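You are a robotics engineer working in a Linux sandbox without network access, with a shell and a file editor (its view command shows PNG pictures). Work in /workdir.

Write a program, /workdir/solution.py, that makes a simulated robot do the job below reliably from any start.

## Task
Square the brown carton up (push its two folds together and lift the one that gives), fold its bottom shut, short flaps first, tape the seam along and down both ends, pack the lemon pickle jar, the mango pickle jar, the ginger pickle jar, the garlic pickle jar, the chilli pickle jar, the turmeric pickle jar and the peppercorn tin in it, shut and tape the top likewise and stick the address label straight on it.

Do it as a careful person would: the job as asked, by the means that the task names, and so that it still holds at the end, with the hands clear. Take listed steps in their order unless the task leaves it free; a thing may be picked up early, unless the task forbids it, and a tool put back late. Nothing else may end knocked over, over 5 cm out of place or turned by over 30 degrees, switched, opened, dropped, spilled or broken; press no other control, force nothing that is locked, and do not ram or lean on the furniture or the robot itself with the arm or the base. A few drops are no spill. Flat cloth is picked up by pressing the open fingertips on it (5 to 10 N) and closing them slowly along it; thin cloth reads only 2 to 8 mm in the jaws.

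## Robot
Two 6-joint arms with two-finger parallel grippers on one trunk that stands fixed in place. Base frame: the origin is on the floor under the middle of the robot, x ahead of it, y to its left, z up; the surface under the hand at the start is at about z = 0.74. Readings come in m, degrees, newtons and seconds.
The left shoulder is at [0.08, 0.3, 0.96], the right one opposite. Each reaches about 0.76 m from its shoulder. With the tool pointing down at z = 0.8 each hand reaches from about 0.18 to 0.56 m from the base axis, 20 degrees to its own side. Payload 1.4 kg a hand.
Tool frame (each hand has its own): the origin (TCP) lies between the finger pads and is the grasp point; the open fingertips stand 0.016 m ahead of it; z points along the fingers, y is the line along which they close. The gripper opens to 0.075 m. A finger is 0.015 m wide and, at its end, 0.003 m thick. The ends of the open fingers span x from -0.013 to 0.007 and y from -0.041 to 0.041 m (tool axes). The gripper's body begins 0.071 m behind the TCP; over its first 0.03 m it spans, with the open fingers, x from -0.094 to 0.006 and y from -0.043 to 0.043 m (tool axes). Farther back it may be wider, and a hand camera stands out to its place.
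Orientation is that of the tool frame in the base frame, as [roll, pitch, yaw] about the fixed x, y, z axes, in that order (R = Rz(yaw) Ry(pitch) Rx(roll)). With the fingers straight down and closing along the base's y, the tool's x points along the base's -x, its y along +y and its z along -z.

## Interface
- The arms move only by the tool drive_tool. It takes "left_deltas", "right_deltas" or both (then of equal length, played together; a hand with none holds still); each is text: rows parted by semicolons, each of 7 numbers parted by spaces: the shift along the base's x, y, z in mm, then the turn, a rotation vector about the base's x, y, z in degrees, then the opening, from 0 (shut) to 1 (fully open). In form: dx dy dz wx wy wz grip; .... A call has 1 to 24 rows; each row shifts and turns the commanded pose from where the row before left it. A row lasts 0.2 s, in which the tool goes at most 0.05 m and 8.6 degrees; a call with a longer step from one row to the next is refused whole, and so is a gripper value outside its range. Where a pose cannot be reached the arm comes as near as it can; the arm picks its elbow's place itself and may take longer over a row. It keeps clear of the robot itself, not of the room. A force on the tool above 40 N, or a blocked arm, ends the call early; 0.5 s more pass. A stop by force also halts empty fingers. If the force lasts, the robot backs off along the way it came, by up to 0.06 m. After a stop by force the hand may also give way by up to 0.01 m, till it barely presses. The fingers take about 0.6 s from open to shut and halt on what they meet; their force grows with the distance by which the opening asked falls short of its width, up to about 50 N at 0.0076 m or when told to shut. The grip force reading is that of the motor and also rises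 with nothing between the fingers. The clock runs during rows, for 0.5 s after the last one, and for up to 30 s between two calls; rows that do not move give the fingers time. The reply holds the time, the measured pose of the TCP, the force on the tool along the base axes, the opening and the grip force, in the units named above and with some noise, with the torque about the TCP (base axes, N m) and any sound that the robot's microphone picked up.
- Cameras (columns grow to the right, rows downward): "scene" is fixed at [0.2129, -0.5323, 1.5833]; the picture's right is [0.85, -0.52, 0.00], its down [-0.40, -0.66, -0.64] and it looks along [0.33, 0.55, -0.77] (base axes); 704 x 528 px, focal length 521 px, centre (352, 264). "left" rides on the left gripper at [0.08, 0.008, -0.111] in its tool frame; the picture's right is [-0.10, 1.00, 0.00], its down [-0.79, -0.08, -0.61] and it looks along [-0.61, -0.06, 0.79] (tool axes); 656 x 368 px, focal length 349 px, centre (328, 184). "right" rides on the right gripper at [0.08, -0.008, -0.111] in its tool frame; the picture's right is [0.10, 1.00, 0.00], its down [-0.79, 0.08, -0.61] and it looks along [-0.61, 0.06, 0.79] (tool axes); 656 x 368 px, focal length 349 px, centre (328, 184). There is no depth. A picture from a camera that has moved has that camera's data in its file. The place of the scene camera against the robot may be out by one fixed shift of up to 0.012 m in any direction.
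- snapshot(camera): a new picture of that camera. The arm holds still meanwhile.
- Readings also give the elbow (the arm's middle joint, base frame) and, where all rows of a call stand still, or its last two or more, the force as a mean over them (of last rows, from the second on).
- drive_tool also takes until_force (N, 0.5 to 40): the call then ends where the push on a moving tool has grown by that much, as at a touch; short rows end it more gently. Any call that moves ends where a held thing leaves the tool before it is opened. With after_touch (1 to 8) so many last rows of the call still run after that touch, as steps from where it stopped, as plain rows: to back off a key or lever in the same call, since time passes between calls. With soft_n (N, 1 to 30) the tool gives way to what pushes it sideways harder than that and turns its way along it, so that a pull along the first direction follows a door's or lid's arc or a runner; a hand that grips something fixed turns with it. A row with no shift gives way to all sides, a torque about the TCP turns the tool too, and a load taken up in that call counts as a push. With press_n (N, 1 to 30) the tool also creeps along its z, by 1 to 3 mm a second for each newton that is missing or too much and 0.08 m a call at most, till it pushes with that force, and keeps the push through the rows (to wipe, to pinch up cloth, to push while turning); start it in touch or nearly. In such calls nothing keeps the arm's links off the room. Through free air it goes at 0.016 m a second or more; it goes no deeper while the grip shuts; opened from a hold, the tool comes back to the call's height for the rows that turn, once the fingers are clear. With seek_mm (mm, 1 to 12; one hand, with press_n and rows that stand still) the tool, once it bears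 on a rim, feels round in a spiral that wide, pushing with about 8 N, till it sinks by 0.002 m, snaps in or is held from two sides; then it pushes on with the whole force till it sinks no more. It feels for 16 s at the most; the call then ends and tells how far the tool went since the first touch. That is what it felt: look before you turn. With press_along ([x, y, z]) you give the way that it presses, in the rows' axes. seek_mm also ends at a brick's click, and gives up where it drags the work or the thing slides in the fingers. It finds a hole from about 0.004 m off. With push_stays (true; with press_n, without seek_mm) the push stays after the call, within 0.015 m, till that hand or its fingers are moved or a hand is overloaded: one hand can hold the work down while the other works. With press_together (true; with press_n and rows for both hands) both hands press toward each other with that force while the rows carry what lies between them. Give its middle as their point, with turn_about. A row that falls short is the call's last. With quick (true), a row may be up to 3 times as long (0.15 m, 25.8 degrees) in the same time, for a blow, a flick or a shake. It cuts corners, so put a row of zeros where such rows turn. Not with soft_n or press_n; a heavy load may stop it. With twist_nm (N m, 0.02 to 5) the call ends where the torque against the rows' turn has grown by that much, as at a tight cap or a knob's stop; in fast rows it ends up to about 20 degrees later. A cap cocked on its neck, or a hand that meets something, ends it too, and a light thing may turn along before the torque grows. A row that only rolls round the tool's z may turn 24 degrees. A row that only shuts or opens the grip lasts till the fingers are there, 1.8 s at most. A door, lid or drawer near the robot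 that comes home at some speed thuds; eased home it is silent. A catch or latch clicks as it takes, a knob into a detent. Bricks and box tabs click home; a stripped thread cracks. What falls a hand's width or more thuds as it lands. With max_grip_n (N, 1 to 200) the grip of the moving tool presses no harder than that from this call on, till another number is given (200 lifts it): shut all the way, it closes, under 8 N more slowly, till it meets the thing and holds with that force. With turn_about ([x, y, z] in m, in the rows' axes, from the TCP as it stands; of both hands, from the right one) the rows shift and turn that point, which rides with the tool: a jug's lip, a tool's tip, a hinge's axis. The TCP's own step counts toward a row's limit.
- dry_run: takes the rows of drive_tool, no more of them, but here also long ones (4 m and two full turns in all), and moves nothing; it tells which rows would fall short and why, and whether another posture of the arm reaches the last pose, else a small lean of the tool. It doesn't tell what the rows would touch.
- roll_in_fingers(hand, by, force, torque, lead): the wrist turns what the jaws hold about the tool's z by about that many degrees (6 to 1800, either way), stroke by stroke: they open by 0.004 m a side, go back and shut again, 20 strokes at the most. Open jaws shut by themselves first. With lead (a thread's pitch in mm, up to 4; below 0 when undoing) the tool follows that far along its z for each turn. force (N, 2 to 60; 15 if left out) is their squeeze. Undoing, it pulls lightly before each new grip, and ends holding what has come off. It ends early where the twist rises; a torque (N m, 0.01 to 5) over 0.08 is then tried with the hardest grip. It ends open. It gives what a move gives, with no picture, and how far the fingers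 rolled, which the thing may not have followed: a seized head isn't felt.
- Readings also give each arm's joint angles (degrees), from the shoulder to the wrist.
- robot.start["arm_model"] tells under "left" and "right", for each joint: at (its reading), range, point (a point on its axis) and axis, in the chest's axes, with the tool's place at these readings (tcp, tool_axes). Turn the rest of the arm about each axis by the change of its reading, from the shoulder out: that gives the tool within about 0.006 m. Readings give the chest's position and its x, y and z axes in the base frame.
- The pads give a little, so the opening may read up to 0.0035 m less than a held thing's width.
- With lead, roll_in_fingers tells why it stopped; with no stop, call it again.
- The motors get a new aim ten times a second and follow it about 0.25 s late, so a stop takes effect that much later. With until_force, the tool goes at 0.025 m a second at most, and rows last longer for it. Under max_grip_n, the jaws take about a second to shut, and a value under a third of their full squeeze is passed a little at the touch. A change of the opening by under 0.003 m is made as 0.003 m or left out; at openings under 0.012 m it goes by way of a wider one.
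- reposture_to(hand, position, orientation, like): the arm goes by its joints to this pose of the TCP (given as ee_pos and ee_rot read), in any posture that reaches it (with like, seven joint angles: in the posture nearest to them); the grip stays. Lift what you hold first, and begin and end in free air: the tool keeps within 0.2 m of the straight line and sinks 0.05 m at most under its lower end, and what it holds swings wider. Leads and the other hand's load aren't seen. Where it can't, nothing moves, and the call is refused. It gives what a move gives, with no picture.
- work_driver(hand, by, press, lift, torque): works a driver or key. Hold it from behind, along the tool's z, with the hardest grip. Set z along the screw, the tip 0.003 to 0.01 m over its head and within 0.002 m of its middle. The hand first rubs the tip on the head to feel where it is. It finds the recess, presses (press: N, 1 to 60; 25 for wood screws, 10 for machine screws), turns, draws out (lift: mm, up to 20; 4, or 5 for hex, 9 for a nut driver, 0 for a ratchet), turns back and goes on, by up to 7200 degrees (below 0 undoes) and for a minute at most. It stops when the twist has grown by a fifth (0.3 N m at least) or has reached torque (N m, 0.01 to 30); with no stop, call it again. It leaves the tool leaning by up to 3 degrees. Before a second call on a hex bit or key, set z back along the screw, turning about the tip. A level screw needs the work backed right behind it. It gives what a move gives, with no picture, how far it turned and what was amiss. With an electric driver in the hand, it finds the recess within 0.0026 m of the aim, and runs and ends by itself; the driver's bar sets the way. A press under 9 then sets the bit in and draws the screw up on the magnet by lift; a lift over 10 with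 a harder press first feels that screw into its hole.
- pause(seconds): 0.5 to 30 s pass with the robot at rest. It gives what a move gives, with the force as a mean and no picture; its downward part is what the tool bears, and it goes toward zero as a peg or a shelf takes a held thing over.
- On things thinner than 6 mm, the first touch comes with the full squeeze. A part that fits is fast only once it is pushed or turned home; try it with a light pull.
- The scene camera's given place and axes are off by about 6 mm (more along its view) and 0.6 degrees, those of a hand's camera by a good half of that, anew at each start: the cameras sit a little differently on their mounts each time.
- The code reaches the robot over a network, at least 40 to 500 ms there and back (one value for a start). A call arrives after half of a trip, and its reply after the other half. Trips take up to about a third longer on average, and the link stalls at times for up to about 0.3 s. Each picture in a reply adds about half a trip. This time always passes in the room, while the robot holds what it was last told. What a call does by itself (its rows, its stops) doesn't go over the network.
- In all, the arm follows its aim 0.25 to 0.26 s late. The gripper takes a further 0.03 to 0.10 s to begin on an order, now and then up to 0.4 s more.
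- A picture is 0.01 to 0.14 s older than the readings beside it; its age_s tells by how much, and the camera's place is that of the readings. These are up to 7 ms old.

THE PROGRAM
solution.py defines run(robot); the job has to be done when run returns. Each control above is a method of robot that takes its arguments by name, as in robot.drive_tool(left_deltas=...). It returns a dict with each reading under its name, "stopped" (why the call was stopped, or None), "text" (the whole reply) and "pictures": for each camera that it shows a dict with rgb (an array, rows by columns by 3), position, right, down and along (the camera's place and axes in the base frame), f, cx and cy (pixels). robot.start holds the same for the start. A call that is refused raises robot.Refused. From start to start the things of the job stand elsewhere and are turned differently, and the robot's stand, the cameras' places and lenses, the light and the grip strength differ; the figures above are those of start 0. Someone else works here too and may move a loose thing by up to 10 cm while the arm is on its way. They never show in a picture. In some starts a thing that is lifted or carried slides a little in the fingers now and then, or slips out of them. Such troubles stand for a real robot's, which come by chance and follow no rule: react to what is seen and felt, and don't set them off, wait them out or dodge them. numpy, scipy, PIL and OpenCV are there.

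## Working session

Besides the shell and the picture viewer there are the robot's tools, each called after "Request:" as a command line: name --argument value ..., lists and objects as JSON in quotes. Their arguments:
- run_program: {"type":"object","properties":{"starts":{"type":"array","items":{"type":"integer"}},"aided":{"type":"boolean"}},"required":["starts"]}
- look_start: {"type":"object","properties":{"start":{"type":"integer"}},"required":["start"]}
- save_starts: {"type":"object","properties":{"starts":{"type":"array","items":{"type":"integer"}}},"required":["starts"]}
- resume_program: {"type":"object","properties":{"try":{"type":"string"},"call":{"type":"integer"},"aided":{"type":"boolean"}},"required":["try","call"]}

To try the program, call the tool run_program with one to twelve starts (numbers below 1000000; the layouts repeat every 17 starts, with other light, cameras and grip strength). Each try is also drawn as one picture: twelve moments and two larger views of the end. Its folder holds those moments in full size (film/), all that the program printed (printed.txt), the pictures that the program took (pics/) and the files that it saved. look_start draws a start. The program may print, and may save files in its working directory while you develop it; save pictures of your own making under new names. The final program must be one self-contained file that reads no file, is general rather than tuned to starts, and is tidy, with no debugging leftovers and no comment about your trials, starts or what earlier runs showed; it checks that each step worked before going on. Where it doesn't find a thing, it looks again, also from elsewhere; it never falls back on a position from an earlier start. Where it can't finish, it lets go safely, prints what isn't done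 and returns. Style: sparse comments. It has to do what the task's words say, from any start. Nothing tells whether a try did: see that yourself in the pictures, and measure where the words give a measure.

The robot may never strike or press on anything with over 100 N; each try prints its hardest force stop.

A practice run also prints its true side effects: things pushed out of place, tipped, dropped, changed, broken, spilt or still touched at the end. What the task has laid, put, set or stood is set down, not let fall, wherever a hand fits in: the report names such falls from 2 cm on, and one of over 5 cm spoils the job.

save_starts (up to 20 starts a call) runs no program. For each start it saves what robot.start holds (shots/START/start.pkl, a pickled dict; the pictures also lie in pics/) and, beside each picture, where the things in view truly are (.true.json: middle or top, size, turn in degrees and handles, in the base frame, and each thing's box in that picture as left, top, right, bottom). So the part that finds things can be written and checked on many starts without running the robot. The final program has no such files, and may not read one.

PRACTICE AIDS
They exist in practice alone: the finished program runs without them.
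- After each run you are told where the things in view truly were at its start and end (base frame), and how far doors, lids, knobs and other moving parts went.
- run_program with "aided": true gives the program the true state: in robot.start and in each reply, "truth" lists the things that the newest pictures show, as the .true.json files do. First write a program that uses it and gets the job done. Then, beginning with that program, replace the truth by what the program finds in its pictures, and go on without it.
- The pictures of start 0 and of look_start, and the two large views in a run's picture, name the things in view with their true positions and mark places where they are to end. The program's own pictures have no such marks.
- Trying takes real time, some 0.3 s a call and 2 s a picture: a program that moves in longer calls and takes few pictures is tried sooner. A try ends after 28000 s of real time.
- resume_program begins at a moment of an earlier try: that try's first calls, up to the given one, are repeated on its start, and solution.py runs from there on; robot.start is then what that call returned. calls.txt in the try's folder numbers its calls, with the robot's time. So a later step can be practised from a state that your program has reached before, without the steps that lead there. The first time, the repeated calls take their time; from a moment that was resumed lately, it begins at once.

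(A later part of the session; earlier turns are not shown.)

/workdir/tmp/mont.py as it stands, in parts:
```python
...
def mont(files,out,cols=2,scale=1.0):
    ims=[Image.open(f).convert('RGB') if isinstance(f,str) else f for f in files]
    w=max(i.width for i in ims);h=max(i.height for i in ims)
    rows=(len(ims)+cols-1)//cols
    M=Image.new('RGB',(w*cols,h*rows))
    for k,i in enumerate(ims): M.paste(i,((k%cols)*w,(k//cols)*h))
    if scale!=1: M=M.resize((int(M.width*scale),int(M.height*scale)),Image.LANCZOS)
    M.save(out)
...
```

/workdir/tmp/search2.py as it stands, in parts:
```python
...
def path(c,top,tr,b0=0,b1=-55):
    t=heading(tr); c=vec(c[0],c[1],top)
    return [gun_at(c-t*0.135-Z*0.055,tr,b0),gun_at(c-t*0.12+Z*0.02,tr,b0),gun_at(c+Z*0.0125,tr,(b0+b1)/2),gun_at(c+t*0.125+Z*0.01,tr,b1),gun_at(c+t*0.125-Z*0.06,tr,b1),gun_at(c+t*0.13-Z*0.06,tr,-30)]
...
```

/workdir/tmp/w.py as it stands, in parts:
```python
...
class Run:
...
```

Request:
run_program --starts '[16,0,3,12,13,6]' --aided true

```text
start 16: the program ran to its end; ended at 224 s after 158 calls; force stops 0; side effects: none; picture: runs/093_start16/film.png
truly, at the start (base frame, m): brown carton middle [0.485, 0.03, 0.742], turned -90.0 degrees; lemon pickle jar middle [0.614, 0.384, 0.775], turned -97.0 degrees; brown carton inside top [0.443, 0.03, 0.823], turned -90.0 degrees; mango pickle jar middle [0.659, 0.267, 0.775], turned -32.0 degrees; ginger pickle jar middle [0.664, 0.148, 0.775], turned 95.0 degrees; garlic pickle jar middle [0.4, 0.392, 0.775], turned -12.0 degrees; chilli pickle jar middle [0.47, 0.221, 0.775], turned 180.0 degrees; turmeric pickle jar middle [0.373, 0.186, 0.775], turned 87.0 degrees; peppercorn tin middle [0.652, -0.042,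 0.766], turned -121.0 degrees; address label middle [0.7, -0.31, 0.815], turned -90.0 degrees; brown carton front bottom flap middle [0.396, 0.03, 0.742], turned to 0.0 degrees (shut 90.0, open 0.0); brown carton back bottom flap middle [0.396, -0.13, 0.751], turned to 0.0 degrees (shut 90.0, open 0.0); brown carton left bottom flap middle [0.4, 0.06, 0.748], turned to 0.0 degrees (shut 90.0, open 0.0); brown carton right bottom flap middle [0.4, -0.16, 0.745], turned to -0.0 degrees (shut 90.0, open 0.0); brown carton back wall middle [0.485, -0.13, 0.751], turned to 178.0 degrees (shut 90.0, open 0.0); brown carton left wall middle [0.485, 0.06, 0.748], turned to 2.0 degrees (shut 90.0, open 0.0)
truly, at the end (base frame, m): brown carton middle [0.359, -0.169, 0.869], turned -13.0 degrees; lemon pickle jar middle [0.614, 0.384, 0.775], turned -97.0 degrees; brown carton inside top [0.377, -0.089, 0.911], turned -13.0 degrees; mango pickle jar middle [0.659, 0.267, 0.775], turned -32.0 degrees; ginger pickle jar middle [0.664, 0.148, 0.775], turned 95.0 degrees; garlic pickle jar middle [0.4, 0.392, 0.775], turned -12.0 degrees; chilli pickle jar middle [0.473, 0.42, 0.775], turned 177.0 degrees; turmeric pickle jar middle [0.316, 0.398, 0.775], turned 112.0 degrees; peppercorn tin middle [0.504, 0.356, 0.766], turned -68.0 degrees; address label middle [0.7, -0.31, 0.815], turned -90.0 degrees; brown carton front bottom flap middle [0.358, -0.171, 0.958], turned to -2.9 degrees (shut 90.0, open 0.0); brown carton right bottom flap middle [0.502, -0.118, 0.95], turned to 26.3 degrees (shut 90.0, open 0.0); red tape gun middle [0.458, -0.381, 0.769], turned 55.0 degrees; brown carton left bottom flap middle [0.305, -0.082, 0.953], turned to 10.5 degrees (shut 90.0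, open 0.0); brown carton right wall middle [0.517, -0.129, 0.869], turned to 65.2 degrees (shut 90.0, open 0.0); brown carton front top flap middle [0.359, -0.168, 0.78], turned to 1.0 degrees (shut 90.0, open 0.0)
truly, parts that move: brown carton front bottom flap turns from 90 (shut) to 0 (open) degrees: 0 at the start, -2.9 to 0.3 on the way, -2.9 at the end; brown carton back bottom flap turns from 90 (shut) to 0 (open) degrees: 0 at the start, -18.8 to 0.1 on the way, -12.3 at the end; brown carton left bottom flap turns from 90 (shut) to 0 (open) degrees: 0 at the start, -0.8 to 29.3 on the way, 10.5 at the end; brown carton right bottom flap turns from 90 (shut) to 0 (open) degrees: -0 at the start, -0 to 49.1 on the way, 26.3 at the end; brown carton back wall turns from 90 (shut) to 0 (open) degrees: 178 at the start, 45 to 178 on the way, 117.6 at the end; brown carton left wall turns from 90 (shut) to 0 (open) degrees: 2 at the start, 2 to 135.1 on the way, 62.4 at the end; brown carton right wall turns from 90 (shut) to 0 (open) degrees: 2 at the start, 2 to 135.1 on the way, 65.2 at the end; brown carton right top flap turns from 90 (shut) to 0 (open) degrees: -0 at the start, -0 to -0 on the way, -0 at the end
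ABORTED

start 0: the program ran to its end; ended at 117 s after 78 calls; force stops 1, the hardest at 40 N; side effects: pc carton right is still touched; picture: runs/093_start0/film.png
truly, at the start (base frame, m): brown carton middle [0.401, 0.014, 0.742], turned -78.0 degrees; lemon pickle jar middle [0.308, 0.204, 0.775], turned 126.0 degrees; brown carton inside top [0.36, 0.005, 0.824], turned -78.0 degrees; mango pickle jar middle [0.564, 0.45, 0.775], turned 49.0 degrees; ginger pickle jar middle [0.432, 0.452, 0.775], turned 179.0 degrees; garlic pickle jar middle [0.304, 0.289, 0.775], turned 35.0 degrees; chilli pickle jar middle [0.623, 0.077, 0.775], turned -30.0 degrees; turmeric pickle jar middle [0.412, 0.331, 0.775], turned 7.0 degrees; peppercorn tin middle [0.55, 0.165, 0.766], turned -175.0 degrees; address label middle [0.766, -0.304, 0.815], turned -66.0 degrees; brown carton left bottom flap middle [0.312, 0.026, 0.748], turned to 0.0 degrees (shut 90.0, open 0.0); brown carton front bottom flap middle [0.315, -0.004, 0.742], turned to -0.0 degrees (shut 90.0, open 0.0); brown carton back bottom flap middle [0.349, -0.161, 0.751], turned to 0.0 degrees (shut 90.0, open 0.0); brown carton left wall middle [0.395, 0.044, 0.748], turned to 2.0 degrees (shut 90.0, open 0.0); brown carton right bottom flap middle [0.359, -0.189, 0.745], turned to -0.0 degrees (shut 90.0, open 0.0); brown carton back wall middle [0.435, -0.142, 0.751], turned to 178.0 degrees (shut 90.0, open 0.0)
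truly, at the end (base frame, m): brown carton middle [0.401, 0.023, 0.742], turned -79.0 degrees; lemon pickle jar middle [0.512, 0.32, 0.775], turned 135.0 degrees; brown carton inside top [0.36, 0.015, 0.823], turned -79.0 degrees; mango pickle jar middle [0.564, 0.45, 0.775], turned 49.0 degrees; ginger pickle jar middle [0.432, 0.452, 0.775], turned 179.0 degrees; garlic pickle jar middle [0.304, 0.289, 0.775], turned 35.0 degrees; chilli pickle jar middle [0.498, 0.402, 0.775], turned -24.0 degrees; turmeric pickle jar middle [0.412, 0.331, 0.775], turned 7.0 degrees; peppercorn tin middle [0.55, 0.165, 0.766], turned -175.0 degrees; address label middle [0.766, -0.304, 0.815], turned -66.0 degrees; brown carton back wall middle [0.379, 0.134, 0.858], turned to 45.0 degrees (shut 90.0, open 0.0); brown carton back bottom flap middle [0.292, 0.117, 0.858], turned to 0.0 degrees (shut 90.0, open 0.0); brown carton right wall middle [0.412, -0.03, 0.801], turned to 135.0 degrees (shut 90.0, open 0.0); brown carton back top flap middle [0.466, 0.152, 0.858], turned to 0.0 degrees (shut 90.0, open 0.0); brown carton right bottom flap middle [0.328, -0.047, 0.801], turned to -0.0 degrees (shut 90.0, open 0.0); brown carton left wall middle [0.368, 0.188, 0.799], turned to 135.0 degrees (shut 90.0, open 0.0)
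truly, parts that move: brown carton left bottom flap turns from 90 (shut) to 0 (open) degrees: 0 at the start, 0 to 0 on the way, 0 at the end; brown carton front bottom flap turns from 90 (shut) to 0 (open) degrees: -0 at the start, -0 to 0.4 on the way, 0.4 at the end; brown carton back bottom flap turns from 90 (shut) to 0 (open) degrees: 0 at the start, 0 to 0 on the way, 0 at the end; brown carton left wall turns from 90 (shut) to 0 (open) degrees: 2 at the start, 2 to 135 on the way, 135 at the end; brown carton right bottom flap turns from 90 (shut) to 0 (open) degrees: -0 at the start, -0 to -0 on the way, -0 at the end; brown carton back wall turns from 90 (shut) to 0 (open) degrees: 178 at the start, 45 to 178 on the way, 45 at the end; brown carton left top flap turns from 90 (shut) to 0 (open) degrees: 0 at the start, 0 to 1.8 on the way, 1.8 at the end; brown carton front top flap turns from 90 (shut) to 0 (open) degrees: -0 at the start, -0 to -0 on the way, 0 at the end
ABORTED

start 3: the program ran to its end; ended at 198 s after 138 calls; force stops 0; side effects: pc carton left bottom is still touched; pc carton right bottom is still touched; picture: runs/093_start3/film.png
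truly, at the start (base frame, m): brown carton middle [0.365, 0.053, 0.742], turned -57.0 degrees; lemon pickle jar middle [0.65, -0.012, 0.775], turned 153.0 degrees; brown carton inside top [0.33, 0.031, 0.823], turned -57.0 degrees; mango pickle jar middle [0.331, 0.281, 0.775], turned -77.0 degrees; ginger pickle jar middle [0.423, 0.238, 0.775], turned 60.0 degrees; garlic pickle jar middle [0.454, 0.375, 0.775], turned 16.0 degrees; chilli pickle jar middle [0.622, 0.294, 0.775], turned -133.0 degrees; turmeric pickle jar middle [0.539, 0.199, 0.775], turned 169.0 degrees; peppercorn tin middle [0.65, 0.205, 0.766], turned 170.0 degrees; address label middle [0.667, -0.34, 0.815], turned -90.0 degrees; brown carton front bottom flap middle [0.291, 0.005, 0.742], turned to 0.0 degrees (shut 90.0, open 0.0); brown carton left bottom flap middle [0.278, 0.033, 0.748], turned to 0.0 degrees (shut 90.0, open 0.0); brown carton back bottom flap middle [0.377, -0.129, 0.751], turned to 0.0 degrees (shut 90.0, open 0.0); brown carton left wall middle [0.349, 0.079, 0.748], turned to 2.0 degrees (shut 90.0, open 0.0); brown carton left top flap middle [0.421, 0.124, 0.748], turned to 0.0 degrees (shut 90.0, open 0.0); brown carton back wall middle [0.452, -0.081, 0.751], turned to 178.0 degrees (shut 90.0, open 0.0)
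truly, at the end (base frame, m): brown carton middle [0.376, -0.125, 0.869], turned 2.0 degrees; lemon pickle jar middle [0.49, 0.429, 0.775], turned -115.0 degrees; brown carton inside top [0.373, -0.043, 0.911], turned 2.0 degrees; mango pickle jar middle [0.376, 0.399, 0.775], turned -72.0 degrees; ginger pickle jar middle [0.516, 0.319, 0.775], turned 72.0 degrees; garlic pickle jar middle [0.454, 0.375, 0.775], turned 16.0 degrees; chilli pickle jar middle [0.622, 0.294, 0.775], turned -133.0 degrees; turmeric pickle jar middle [0.539, 0.199, 0.775], turned 169.0 degrees; peppercorn tin middle [0.65, 0.205, 0.766], turned 170.0 degrees; address label middle [0.667, -0.34, 0.815], turned -90.0 degrees; brown carton left bottom flap middle [0.332, -0.081, 0.953], turned to 11.4 degrees (shut 90.0, open 0.0); brown carton right bottom flap middle [0.542, -0.061, 0.952], turned to 15.6 degrees (shut 90.0, open 0.0); brown carton back bottom flap middle [0.499, -0.011, 0.957], turned to -11.5 degrees (shut 90.0, open 0.0); brown carton front bottom flap middle [0.376, -0.13, 0.957], turned to -7.9 degrees (shut 90.0, open 0.0); brown carton left wall middle [0.327, -0.074, 0.869], turned to 37.4 degrees (shut 90.0, open 0.0); brown carton right wall middle [0.549, -0.069, 0.869], turned to 37.4 degrees (shut 90.0, open 0.0)
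truly, parts that move: brown carton front bottom flap turns from 90 (shut) to 0 (open) degrees: 0 at the start, -7.9 to 0.4 on the way, -7.9 at the end; brown carton left bottom flap turns from 90 (shut) to 0 (open) degrees: 0 at the start, 0 to 29.6 on the way, 11.4 at the end; brown carton back bottom flap turns from 90 (shut) to 0 (open) degrees: 0 at the start, -21.7 to 3.5 on the way, -11.5 at the end; brown carton left wall turns from 90 (shut) to 0 (open) degrees: 2 at the start, 2 to 135.1 on the way, 37.4 at the end; brown carton left top flap turns from 90 (shut) to 0 (open) degrees: 0 at the start, 0 to 2.2 on the way, 1.1 at the end; brown carton back wall turns from 90 (shut) to 0 (open) degrees: 178 at the start, 45 to 178 on the way, 126 at the end; brown carton front top flap turns from 90 (shut) to 0 (open) degrees: 0 at the start, 0 to 1.1 on the way, 1.1 at the end; brown carton back top flap turns from 90 (shut) to 0 (open) degrees: 0 at the start, 0 to 0 on the way, 0 at the end
ABORTED

start 12: the program ran to its end; ended at 384 s after 299 calls; force stops 0; side effects: none; picture: runs/093_start12/film.png
truly, at the start (base frame, m): brown carton middle [0.449, -0.054, 0.742], turned -83.0 degrees; lemon pickle jar middle [0.316, 0.128, 0.775], turned 96.0 degrees; brown carton inside top [0.407, -0.06, 0.823], turned -83.0 degrees; mango pickle jar middle [0.463, 0.352, 0.775], turned -175.0 degrees; ginger pickle jar middle [0.501, 0.265, 0.775], turned -133.0 degrees; garlic pickle jar middle [0.566, 0.153, 0.775], turned -18.0 degrees; chilli pickle jar middle [0.622, 0.281, 0.775], turned 155.0 degrees; turmeric pickle jar middle [0.674, 0.08, 0.775], turned -58.0 degrees; peppercorn tin middle [0.433, 0.132, 0.766],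 turned 103.0 degrees; address label middle [0.778, -0.341, 0.815], turned -95.0 degrees; brown carton left bottom flap middle [0.361, -0.035, 0.748], turned to 0.0 degrees (shut 90.0, open 0.0); brown carton front bottom flap middle [0.361, -0.066, 0.742], turned to 0.0 degrees (shut 90.0, open 0.0); brown carton left wall middle [0.445, -0.024, 0.748], turned to 2.0 degrees (shut 90.0, open 0.0); brown carton back bottom flap middle [0.381, -0.224, 0.751], turned to 0.0 degrees (shut 90.0, open 0.0); brown carton right bottom flap middle [0.389, -0.254, 0.745], turned to -0.0 degrees (shut 90.0, open 0.0); brown carton back wall middle [0.469, -0.213, 0.751], turned to 178.0 degrees (shut 90.0, open 0.0)
truly, at the end (base frame, m): brown carton middle [0.449, -0.054, 0.742], turned -83.0 degrees; lemon pickle jar middle [0.316, 0.415, 0.775], turned 111.0 degrees; brown carton inside top [0.407, -0.06, 0.823], turned -83.0 degrees; mango pickle jar middle [0.463, 0.352, 0.775], turned -175.0 degrees; ginger pickle jar middle [0.34, 0.338, 0.775], turned -135.0 degrees; garlic pickle jar middle [0.399, 0.4, 0.775], turned 15.0 degrees; chilli pickle jar middle [0.518, 0.273, 0.775], turned 106.0 degrees; turmeric pickle jar middle [0.478, 0.437, 0.775], turned 14.0 degrees; peppercorn tin middle [0.433, 0.132, 0.766], turned 103.0 degrees; address label middle [0.778, -0.341, 0.815], turned -95.0 degrees; brown carton left top flap middle [0.529, -0.014, 0.748], turned to 0.0 degrees (shut 90.0, open 0.0); brown carton left wall middle [0.445, -0.024, 0.748], turned to 2.0 degrees (shut 90.0, open 0.0); brown carton front top flap middle [0.537, -0.043, 0.742], turned to 0.0 degrees (shut 90.0, open 0.0); red tape gun middle [0.484, -0.42, 0.769], turned 0.0 degrees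; brown carton left bottom flap middle [0.361, -0.035, 0.748], turned to 0.0 degrees (shut 90.0, open 0.0); brown carton right bottom flap middle [0.389, -0.254, 0.745], turned to -0.0 degrees (shut 90.0, open 0.0)
truly, parts that move: brown carton left bottom flap turns from 90 (shut) to 0 (open) degrees: 0 at the start, 0 to 0 on the way, 0 at the end; brown carton front bottom flap turns from 90 (shut) to 0 (open) degrees: 0 at the start, 0 to 0 on the way, 0 at the end; brown carton left wall turns from 90 (shut) to 0 (open) degrees: 2 at the start, 2 to 2 on the way, 2 at the end; brown carton back bottom flap turns from 90 (shut) to 0 (open) degrees: 0 at the start, 0 to 0 on the way, 0 at the end; brown carton right bottom flap turns from 90 (shut) to 0 (open) degrees: -0 at the start, -0 to -0 on the way, -0 at the end; brown carton back wall turns from 90 (shut) to 0 (open) degrees: 178 at the start, 178 to 178 on the way, 178 at the end; brown carton left top flap turns from 90 (shut) to 0 (open) degrees: 0 at the start, 0 to 0 on the way, 0 at the end; brown carton front top flap turns from 90 (shut) to 0 (open) degrees: 0 at the start, 0 to 0 on the way, 0 at the end
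ABORTED

start 13: the program ran to its end; ended at 265 s after 154 calls; force stops 0; side effects: pc carton right bottom is still touched; pc carton front bottom is still touched; picture: runs/093_start13/film.png
truly, at the start (base frame, m): brown carton middle [0.43, 0.059, 0.742], turned -88.0 degrees; lemon pickle jar middle [0.362, 0.248, 0.775], turned -55.0 degrees; brown carton inside top [0.388, 0.058, 0.824], turned -88.0 degrees; mango pickle jar middle [0.551, 0.419, 0.775], turned -158.0 degrees; ginger pickle jar middle [0.49, 0.27, 0.775], turned -89.0 degrees; garlic pickle jar middle [0.608, 0.16, 0.775], turned -86.0 degrees; chilli pickle jar middle [0.606, 0.021, 0.775], turned 163.0 degrees; turmeric pickle jar middle [0.644, 0.373, 0.775], turned 103.0 degrees; peppercorn tin middle [0.686, 0.144, 0.766], turned -139.0 degrees; address label middle [0.7, -0.26, 0.815], turned -90.0 degrees; brown carton back bottom flap middle [0.346, -0.103, 0.751], turned to 0.0 degrees (shut 90.0, open 0.0); brown carton right bottom flap middle [0.35, -0.133, 0.745], turned to -0.0 degrees (shut 90.0, open 0.0); brown carton front bottom flap middle [0.341, 0.057, 0.742], turned to -0.0 degrees (shut 90.0, open 0.0); brown carton left bottom flap middle [0.344, 0.087, 0.748], turned to 0.0 degrees (shut 90.0, open 0.0); brown carton back wall middle [0.434, -0.101, 0.751], turned to 178.0 degrees (shut 90.0, open 0.0); brown carton left wall middle [0.429, 0.089, 0.748], turned to 2.0 degrees (shut 90.0, open 0.0)
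truly, at the end (base frame, m): brown carton middle [0.378, -0.135, 0.878], turned 3.0 degrees; lemon pickle jar middle [0.36, 0.398, 0.775], turned -41.0 degrees; brown carton inside top [0.371, -0.049, 0.908], turned 3.0 degrees; chilli pickle jar middle [0.46, 0.398, 0.775], turned -156.0 degrees; peppercorn tin middle [0.686, 0.144, 0.766], turned -139.0 degrees; address label middle [0.7, -0.26, 0.815], turned -90.0 degrees; brown carton right bottom flap middle [0.54, -0.066, 0.972], turned to 8.9 degrees (shut 90.0, open 0.0); brown carton left bottom flap middle [0.325, -0.082, 0.951], turned to 7.2 degrees (shut 90.0, open 0.0); brown carton back bottom flap middle [0.496, -0.019, 0.965], turned to -6.7 degrees (shut 90.0, open 0.0); brown carton front bottom flap middle [0.369, -0.128, 0.966], turned to -6.8 degrees (shut 90.0, open 0.0); brown carton right wall middle [0.552, -0.082, 0.89], turned to 34.6 degrees (shut 90.0, open 0.0); brown carton left wall middle [0.331, -0.089, 0.867], turned to 34.6 degrees (shut 90.0, open 0.0); brown carton back wall middle [0.506, -0.036, 0.878], turned to 145.4 degrees (shut 90.0, open 0.0); brown carton right top flap middle [0.561, -0.094, 0.806], turned to 0.0 degrees (shut 90.0, open 0.0); brown carton back top flap middle [0.515, -0.048, 0.791], turned to -0.2 degrees (shut 90.0, open 0.0); brown carton left top flap middle [0.341, -0.101, 0.783], turned to 0.6 degrees (shut 90.0, open 0.0)
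truly, parts that move: brown carton back bottom flap turns from 90 (shut) to 0 (open) degrees: 0 at the start, -18 to 2.4 on the way, -6.7 at the end; brown carton right bottom flap turns from 90 (shut) to 0 (open) degrees: -0 at the start, -0 to 17.8 on the way, 8.9 at the end; brown carton front bottom flap turns from 90 (shut) to 0 (open) degrees: -0 at the start, -18.5 to 0.1 on the way, -6.8 at the end; brown carton left bottom flap turns from 90 (shut) to 0 (open) degrees: 0 at the start, -0.1 to 19.1 on the way, 7.2 at the end; brown carton back wall turns from 90 (shut) to 0 (open) degrees: 178 at the start, 45 to 178 on the way, 145.4 at the end; brown carton left wall turns from 90 (shut) to 0 (open) degrees: 2 at the start, 2 to 110.6 on the way, 34.6 at the end; brown carton right wall turns from 90 (shut) to 0 (open) degrees: 2 at the start, 2 to 135.1 on the way, 34.6 at the end; brown carton right top flap turns from 90 (shut) to 0 (open) degrees: -0 at the start, -0 to -0 on the way, 0 at the end
ABORTED

start 6: the program ran to its end; ended at 769 s after 465 calls; force stops 0; side effects: pc tin is still touched; picture: runs/093_start6/film.png
truly, at the start (base frame, m): brown carton middle [0.435, 0.03, 0.742], turned -90.0 degrees; lemon pickle jar middle [0.26, 0.24, 0.775], turned -124.0 degrees; brown carton inside top [0.393, 0.03, 0.823], turned -90.0 degrees; mango pickle jar middle [0.376, 0.186, 0.775], turned -51.0 degrees; ginger pickle jar middle [0.609, 0.344, 0.775], turned -44.0 degrees; garlic pickle jar middle [0.402, 0.403, 0.775], turned 85.0 degrees; chilli pickle jar middle [0.565, 0.22, 0.775], turned 149.0 degrees; turmeric pickle jar middle [0.604, 0.131, 0.775], turned -24.0 degrees; peppercorn tin middle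 [0.643, 0.263, 0.766], turned 78.0 degrees; address label middle [0.65, -0.31, 0.815], turned -90.0 degrees; brown carton back bottom flap middle [0.346, -0.13, 0.751], turned to 0.0 degrees (shut 90.0, open 0.0); brown carton front bottom flap middle [0.346, 0.03, 0.742], turned to 0.0 degrees (shut 90.0, open 0.0); brown carton left bottom flap middle [0.35, 0.06, 0.748], turned to 0.0 degrees (shut 90.0, open 0.0); brown carton right bottom flap middle [0.35, -0.16, 0.745], turned to -0.0 degrees (shut 90.0, open 0.0); brown carton back wall middle [0.435, -0.13, 0.751], turned to 178.0 degrees (shut 90.0, open 0.0); brown carton left wall middle [0.435, 0.06, 0.748], turned to 2.0 degrees (shut 90.0, open 0.0)
truly, at the end (base frame, m): brown carton middle [0.326, -0.029, 0.79], turned 140.0 degrees; lemon pickle jar middle [0.436, -0.014, 0.782], turned -100.0 degrees; brown carton inside top [0.378, 0.034, 0.748], turned 140.0 degrees; ginger pickle jar middle [0.358, -0.008, 0.768], turned 140.0 degrees; garlic pickle jar middle [0.442, 0.051, 0.782], turned -38.0 degrees; chilli pickle jar middle [0.312, 0.032, 0.782], turned -61.0 degrees; turmeric pickle jar middle [0.383, 0.09, 0.782], turned -177.0 degrees; peppercorn tin middle [0.379, 0.028, 0.968], turned 71.0 degrees; address label middle [0.65, -0.31, 0.815], turned -90.0 degrees; brown carton front top flap middle [0.326, -0.029, 0.879], turned to -0.5 degrees (shut 90.0, open 0.0); brown carton back top flap middle [0.425, 0.101, 0.879], turned to 0.5 degrees (shut 90.0, open 0.0); brown carton right top flap middle [0.289, 0.108, 0.875], turned to -0.9 degrees (shut 90.0, open 0.0); brown carton left top flap middle [0.463, -0.036, 0.875], turned to -1.3 degrees (shut 90.0, open 0.0); brown carton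 back wall middle [0.426, 0.101, 0.79], turned to 92.4 degrees (shut 90.0, open 0.0); brown carton left wall middle [0.462, -0.035, 0.79], turned to 87.6 degrees (shut 90.0, open 0.0); brown carton front bottom flap middle [0.352, 0.002, 0.742], turned to 90.1 degrees (shut 90.0, open 0.0)
truly, parts that move: brown carton back bottom flap turns from 90 (shut) to 0 (open) degrees: 0 at the start, -14 to 90.4 on the way, 90.1 at the end; brown carton front bottom flap turns from 90 (shut) to 0 (open) degrees: 0 at the start, -2.3 to 90.4 on the way, 90.1 at the end; brown carton left bottom flap turns from 90 (shut) to 0 (open) degrees: 0 at the start, -1.3 to 165.4 on the way, 89.8 at the end; brown carton right bottom flap turns from 90 (shut) to 0 (open) degrees: -0 at the start, -0 to 169.6 on the way, 89.8 at the end; brown carton back wall turns from 90 (shut) to 0 (open) degrees: 178 at the start, 45 to 178 on the way, 92.4 at the end; brown carton left wall turns from 90 (shut) to 0 (open) degrees: 2 at the start, 2 to 135.1 on the way, 87.6 at the end; brown carton left top flap turns from 90 (shut) to 0 (open) degrees: 0 at the start, -5 to 1.8 on the way, -1.3 at the end; brown carton right wall turns from 90 (shut) to 0 (open) degrees: 2 at the start, 2 to 135.1 on the way, 87.6 at the end
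ABORTED
```

```bash
cd /workdir; for d in runs/093_*; do echo $d; grep -E "^==|^!!|  \[" $d/notes.txt | tail -3 | cut -c1-220; done
```

```text
runs/093_start0
== 0 look the table over: call 0 t 0
== 1 square the carton up: call 19 t 26
!! #75 stopped in row 5 (right hand): the force on the tool passed its limit at 40 N (the readings are from after the stop); the commanded pose is now the measured one [212, 152]
runs/093_start12
== 0 look the table over: call 0 t 0
== 1 square the carton up: call 19 t 23
!! #296 the goods stay in the way [187, 96]
runs/093_start13
== 4 fold the short bottom flaps: call 147 t 251
  [150] {'left hand out of reach, approached as far as the arm can': 'row 9 (row 9: the arm would meet the other arm; short by 0.01 m and 0.0 degrees)'}
!! #150 it found no way there; nothing moved [281]
runs/093_start16
== 3 lay the tape gun ready: call 134 t 193
== 4 fold the short bottom flaps: call 148 t 209
!! #155 a short flap stands up again [283]
runs/093_start3
== 4 fold the short bottom flaps: call 131 t 187
  [134] {'left hand out of reach, approached as far as the arm can': 'row 9 (row 9: the arm would meet the other arm; short by 0.005 m and 0.0 degrees)'}
!! #134 it found no way there; nothing moved [281]
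runs/093_start6
== 7 turn the carton over: call 272 t 445
== 8 pack the goods: call 301 t 497
!! #462 the peppercorn tin does not reach the floor of the carton [421, 125]
```

```bash
cd /workdir; for d in runs/093_*; do python - $d <<'E'
import sys,os,glob,time
d=sys.argv[1]; f=sorted(glob.glob(d+'/state_*.pkl'),key=os.path.getmtime)
print(d,[time.strftime('%M:%S',time.gmtime(os.path.getmtime(x))) for x in f+[d+'/notes.txt',d+'/film.png']],len(glob.glob(d+'/pics/*.png')))
E
done; grep -v "^#.* lid\|^#.* roll" runs/093_start6/notes.txt | cut -c1-170
```

```text
runs/093_start0 ['28:05', '29:04', '32:02', '00:00'] 30
runs/093_start12 ['28:44', '29:38', '40:57', '00:00'] 37
runs/093_start13 ['28:40', '29:41', '34:35', '35:41', '36:32', '36:57', '00:00'] 47
runs/093_start16 ['28:03', '28:54', '33:27', '34:36', '35:02', '35:30', '00:00'] 50
runs/093_start3 ['28:03', '28:54', '32:49', '34:11', '34:34', '34:50', '00:00'] 46
runs/093_start6 ['28:03', '29:02', '34:29', '35:38', '36:27', '37:01', '39:53', '45:18', '47:10', '56:09', '00:00'] 127
== 0 look the table over: call 0 t 0
#19 carton lying [433, 31] [90.  1.] share 0.97 ERR [-2, 1] 0.2 true [2.]
#19 gun [341, -389] 2 share 0.83 ERR [1, -2] 2.2
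#19 label [649, -309] 1 share 0.79 ERR [-1, 1] 1.0
== 1 square the carton up: call 19 t 27
#80 carton lying [433, 52] [91.  1.] share 0.98 ERR [-2, 3] 0.9 true [2.]
#84 miss 0.0019 0.7505
#86 miss -0.0019 0.7505
#88 miss -0.0028 0.7505
#90 miss -0.0019 0.7505
#92 miss -0.0013 0.7505
#94 arc 0 0.3786 0.7426 0.752 moved [2, 11] [2.]
#96 arc 8 0.3729 0.7431 0.7679 moved [1, 11] [8.]
#98 arc 14 0.368 0.7434 0.7865 moved [1, 12] [14.]
#100 arc 25 0.364 0.7428 0.8139 moved [0, 12] [25.]
#102 arc 45 0.3466 0.7426 0.8616 moved [0, 12] [47.]
#104 arc 60 0.3263 0.7422 0.8868 moved [0, 11] [63.]
#106 arc 80 0.292 0.7422 0.9049 moved [0, 11] [83.]
#108 arc 102 0.2324 0.7422 0.8978 moved [0, 5] [112.]
#111 arc 140 0.278 0.9554 0.8763 moved [-10, -49] [135.]
#113 arc 100 0.3106 0.9557 0.9118 moved [-1, -6] [101.]
#118 carton lying [429, 53] [89. 91.] share 0.92 ERR [-3, 7] 1.1 true [91.]
== 2 stand it bottom up: call 118 t 193
#121 flap 0.0025
  [125] {'left hand out of reach, approached as far as the arm can': "row 1 (row 1: the arm can't take that pose from this posture; short by 0.0 m and 4.0 degrees)"}
#131 carton bottom up [411, -75] [135.   5.  18.   0. -11.] share 0.94 ERR [-4, 2] 1.8 true [-0.  0.  1. -4.]
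#142 carton bottom up [437, -76] [136.   1.  19.   8.  -8.] share 0.94 ERR [-5, 2] 0.7 true [-1.  0.  1. -4.]
== 3 lay the tape gun ready: call 142 t 236
#145 gun [342, -387] 1 share 0.94 ERR [2, 0] 1.4
#148 handle 0.0217
#155 gun [367, -469] 52 share 0.92 ERR [2, 2] 0.9
== 4 fold the short bottom flaps: call 155 t 254
#162 carton bottom up [438, -77] [136.  90.  90.  -2.  -9.] share 0.95 ERR [-3, 3] -0.1 true [100. 101.  -1.  nan]
== 5 fold the long bottom flaps: call 162 t 269
#168 flap 0.0025
#188 flap 0.0025
#207 carton bottom up [434, -76] [135.  90.  90.  52.  52.] share 0.93 ERR [-5, 5] 0.7 true [91. 93. 50. 50.]
== 6 tape the bottom: call 207 t 331
#211 gun [368, -470] 52 share 0.91 ERR [3, 1] 1.2
#215 handle 0.0217
#220 gun up  moved [6, -5] [nan 93. 50. 50.]
#224 hold [ 0.382 -0.028  0.921] moved [4, -5] [91. 93. 90. 90.]
#242 view  moved [4, -6] [91. 93. 90. 90.]
  [257] {'heard': 'snap'}
#272 carton bottom up [437, -80] [136.  84.  90.  96.  98.] share 0.95 ERR [-5, 3] 1.6 true [nan 93. 90. 90.]
== 7 turn the carton over: call 272 t 445
#286 carton on end [426, -39] [146.   2.  -1.   1.  -1.] share 0.89 ERR [-2, 12] -0.3 true [nan  1.  1. nan]
#289 flap 0.0025
#301 carton upright [464, -44] [141.   5.  12.   2.  11.] share 0.95 ERR [-2, 8] -0.0 true [ 1.  1. -0. nan]
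== 8 pack the goods: call 301 t 497
#312 carton upright [372, 42] [141.   3.   6.   2.   8.] share 0.96 ERR [-4, 5] -0.0 true [-1.  1. -0.  0.]
#323 stow lemon pickle jar 0.7579 -0.077 0
#329 carton upright [370, 43] [140.   5.   6.   2.   8.] share 0.95 ERR [-6, 7] -0.8 true [-1. -1. -0.  0.]
#349 stow mango pickle jar 0.7515 0.077 0
#355 carton upright [370, 43] [140.   5.   6.   2.   9.] share 0.95 ERR [-6, 7] -0.6 true [-1. -1. -0.  0.]
#368 stow ginger pickle jar 0.7522 -0.039 0.047
#374 carton upright [371, 41] [140.   4.   6.   1.   9.] share 0.95 ERR [-5, 4] -1.7 true [-1. nan -0.  0.]
#387 stow garlic pickle jar 0.7494 -0.039 -0.047
#393 carton upright [371, 42] [140.   3.   7.   1.   8.] share 0.94 ERR [-5, 4] -1.5 true [-1. nan -0.  0.]
#405 stow chilli pickle jar 0.7481 0.039 0.047
#411 carton upright [371, 40] [140.   3.   6.   1.   8.] share 0.94 ERR [-4, 2] -1.5 true [-1. nan -0.  0.]
#423 stow turmeric pickle jar 0.7543 0.039 -0.047
#429 carton upright [371, 40] [140.   3.   7.   1.   7.] share 0.94 ERR [-5, 4] -1.6 true [-1. -1. -0.  0.]
#461 stow peppercorn tin 0.7798 0.002 0
!! #462 the peppercorn tin does not reach the floor of the carton [421, 125]
```

View /workdir/runs/093_start6/film.png

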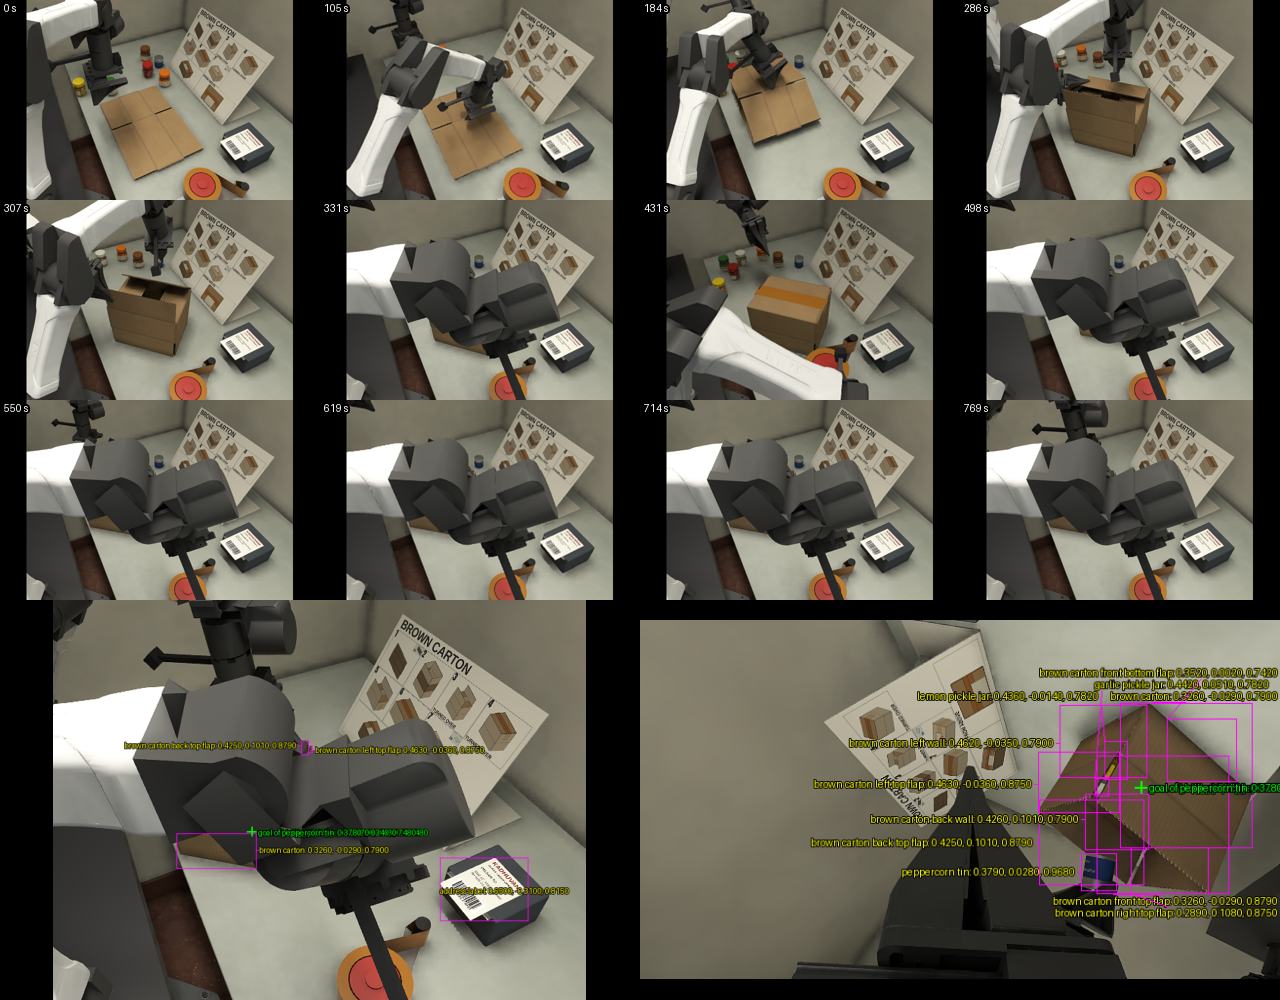

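```bash
cd /workdir; for s in 16 3 13; do grep -A12 "== 2" runs/093_start$s/notes.txt | cut -c1-150; tail -3 runs/093_start$s/moves.txt | cut -c1-200; done; cd tmp; python - <<'E'
from w import *
import glob
fs=[]
for s in(16,3,13):
    r=Run('093_start%d'%s); ks=sorted(r.snaps); fs+=[r.snaps[k][0] for k in ks[-3:]]
mont(fs,'/workdir/tmp/m.png',3,0.7)
E
```

```text
== 2 stand it bottom up: call 111 t 157
#114 flap 0.0026
#123 carton bottom up [420, -94] [132.   0.  14.  -2.  -4.] share 0.93 ERR [-2, -1] 1.2 true [-0. -0.  0. -2.]
#134 carton bottom up [438, -82] [134.  -2.  14.  -2.  -4.] share 0.94 ERR [-1, 0] -1.0 true [-1. -0.  0. nan]
== 3 lay the tape gun ready: call 134 t 193
#137 gun [391, -389] 1 share 0.95 ERR [1, -2] 1.0
#141 handle 0.0218
#148 gun [417, -469] 56 share 0.94 ERR [-1, -2] 0.7
== 4 fold the short bottom flaps: call 148 t 209
#155 carton bottom up [395, -100] [158.  15.  31. -11.  -7.] share 0.92 ERR [-10, 3] 1.1 true [ 10.  26.  -3. -12.]
!! #155 a short flap stands up again [283]
#150 l tip[378, -18, 911] miss[-20, 19, -58] F[-4, 5, 19] w0 r tip[544, -172, 913] miss[-28, -1, -48] F[-2, -1, 13] w0
#151 l tip[386, -39, 974] miss[35, -25, 8] F[-14, 13, -4] w0 r tip[487, -123, 984] miss[-36, 25, -1] F[14, -4, 2] w0
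#152 l tip[265, 298, 1088] miss[-2, 0, 3] F[-1, -1, 1] w0 r tip[408, -389, 1090] miss[2, -3, 1] F[2, -1, 2] w0
== 2 stand it bottom up: call 95 t 134
#98 flap 0.0027
#107 carton bottom up [396, -77] [136.   6.  -7.   0.  -2.] share 0.85 ERR [-7, 3] 2.8 true [ 1.  0.  0. nan]
#118 carton bottom up [440, -68] [140.   6.  -6.  -1.  -4.] share 0.85 ERR [-5, 1] 1.0 true [ 1.  0.  0. nan]
== 3 lay the tape gun ready: call 118 t 171
#121 gun [341, -388] 1 share 0.93 ERR [1, -1] 1.0
#124 handle 0.0218
#131 gun [366, -470] 52 share 0.91 ERR [-1, 1] 0.0
== 4 fold the short bottom flaps: call 131 t 187
  [134] {'left hand out of reach, approached as far as the arm can': 'row 9 (row 9: the arm would meet the other arm; short by 0.005 m and 0.0 degrees
!! #134 it found no way there; nothing moved [281]
#132 l tip[337, 18, 1014] miss[1, -1, -1] F[-1, 3, -1] w0 r tip[550, -160, 1010] miss[-1, 0, 0] F[-10, -2, -5] w0
#133 l tip[373, -15, 910] miss[-22, 21, -56] F[-3, 5, 18] w0 r tip[529, -148, 913] miss[-3, -2, -47] F[-7, -3, 14] w0
#134 l tip[390, -26, 971] miss[0, 0, 0] F[-9, 9, 0] w0 r tip[486, -104, 976] miss[-31, 21, 6] F[4, -6, -4] w0
== 2 stand it bottom up: call 111 t 189
#114 flap 0.0027
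#123 carton bottom up [399, -83] [134.   6.  -7.   0.   3.] share 0.95 ERR [-13, 5] 4.3 true [-0. -0.  0. -5.]
#133 carton bottom up [441, -70] [139.   5. -34.   0.   4.] share 0.96 ERR [-4, 1] 1.6 true [ 0. -0.  0. nan]
== 3 lay the tape gun ready: call 133 t 230
#136 gun [393, -341] 0 share 0.94 ERR [3, -4] 0.2
#140 handle 0.0218
#147 gun [420, -421] 63 share 0.92 ERR [5, -1] 0.8
== 4 fold the short bottom flaps: call 147 t 251
  [150] {'left hand out of reach, approached as far as the arm can': 'row 9 (row 9: the arm would meet the other arm; short by 0.01 m and 0.0 degrees)
!! #150 it found no way there; nothing moved [281]
#148 l tip[342, 17, 1011] miss[-2, 0, 2] F[-2, 2, 0] w0 r tip[578, -191, 978] miss[2, 1, 4] F[-2, 0, 0] w0
#149 l tip[386, -28, 898] miss[-34, 34, -44] F[-2, 4, 11] w0 r tip[527, -140, 920] miss[-1, -12, -54] F[-9, -2, 15] w0
#150 l tip[389, -23, 966] miss[0, 0, 0] F[-11, 11, 0] w0 r tip[490, -104, 980] miss[-35, 20, 3] F[10, -6, 0] w0
```

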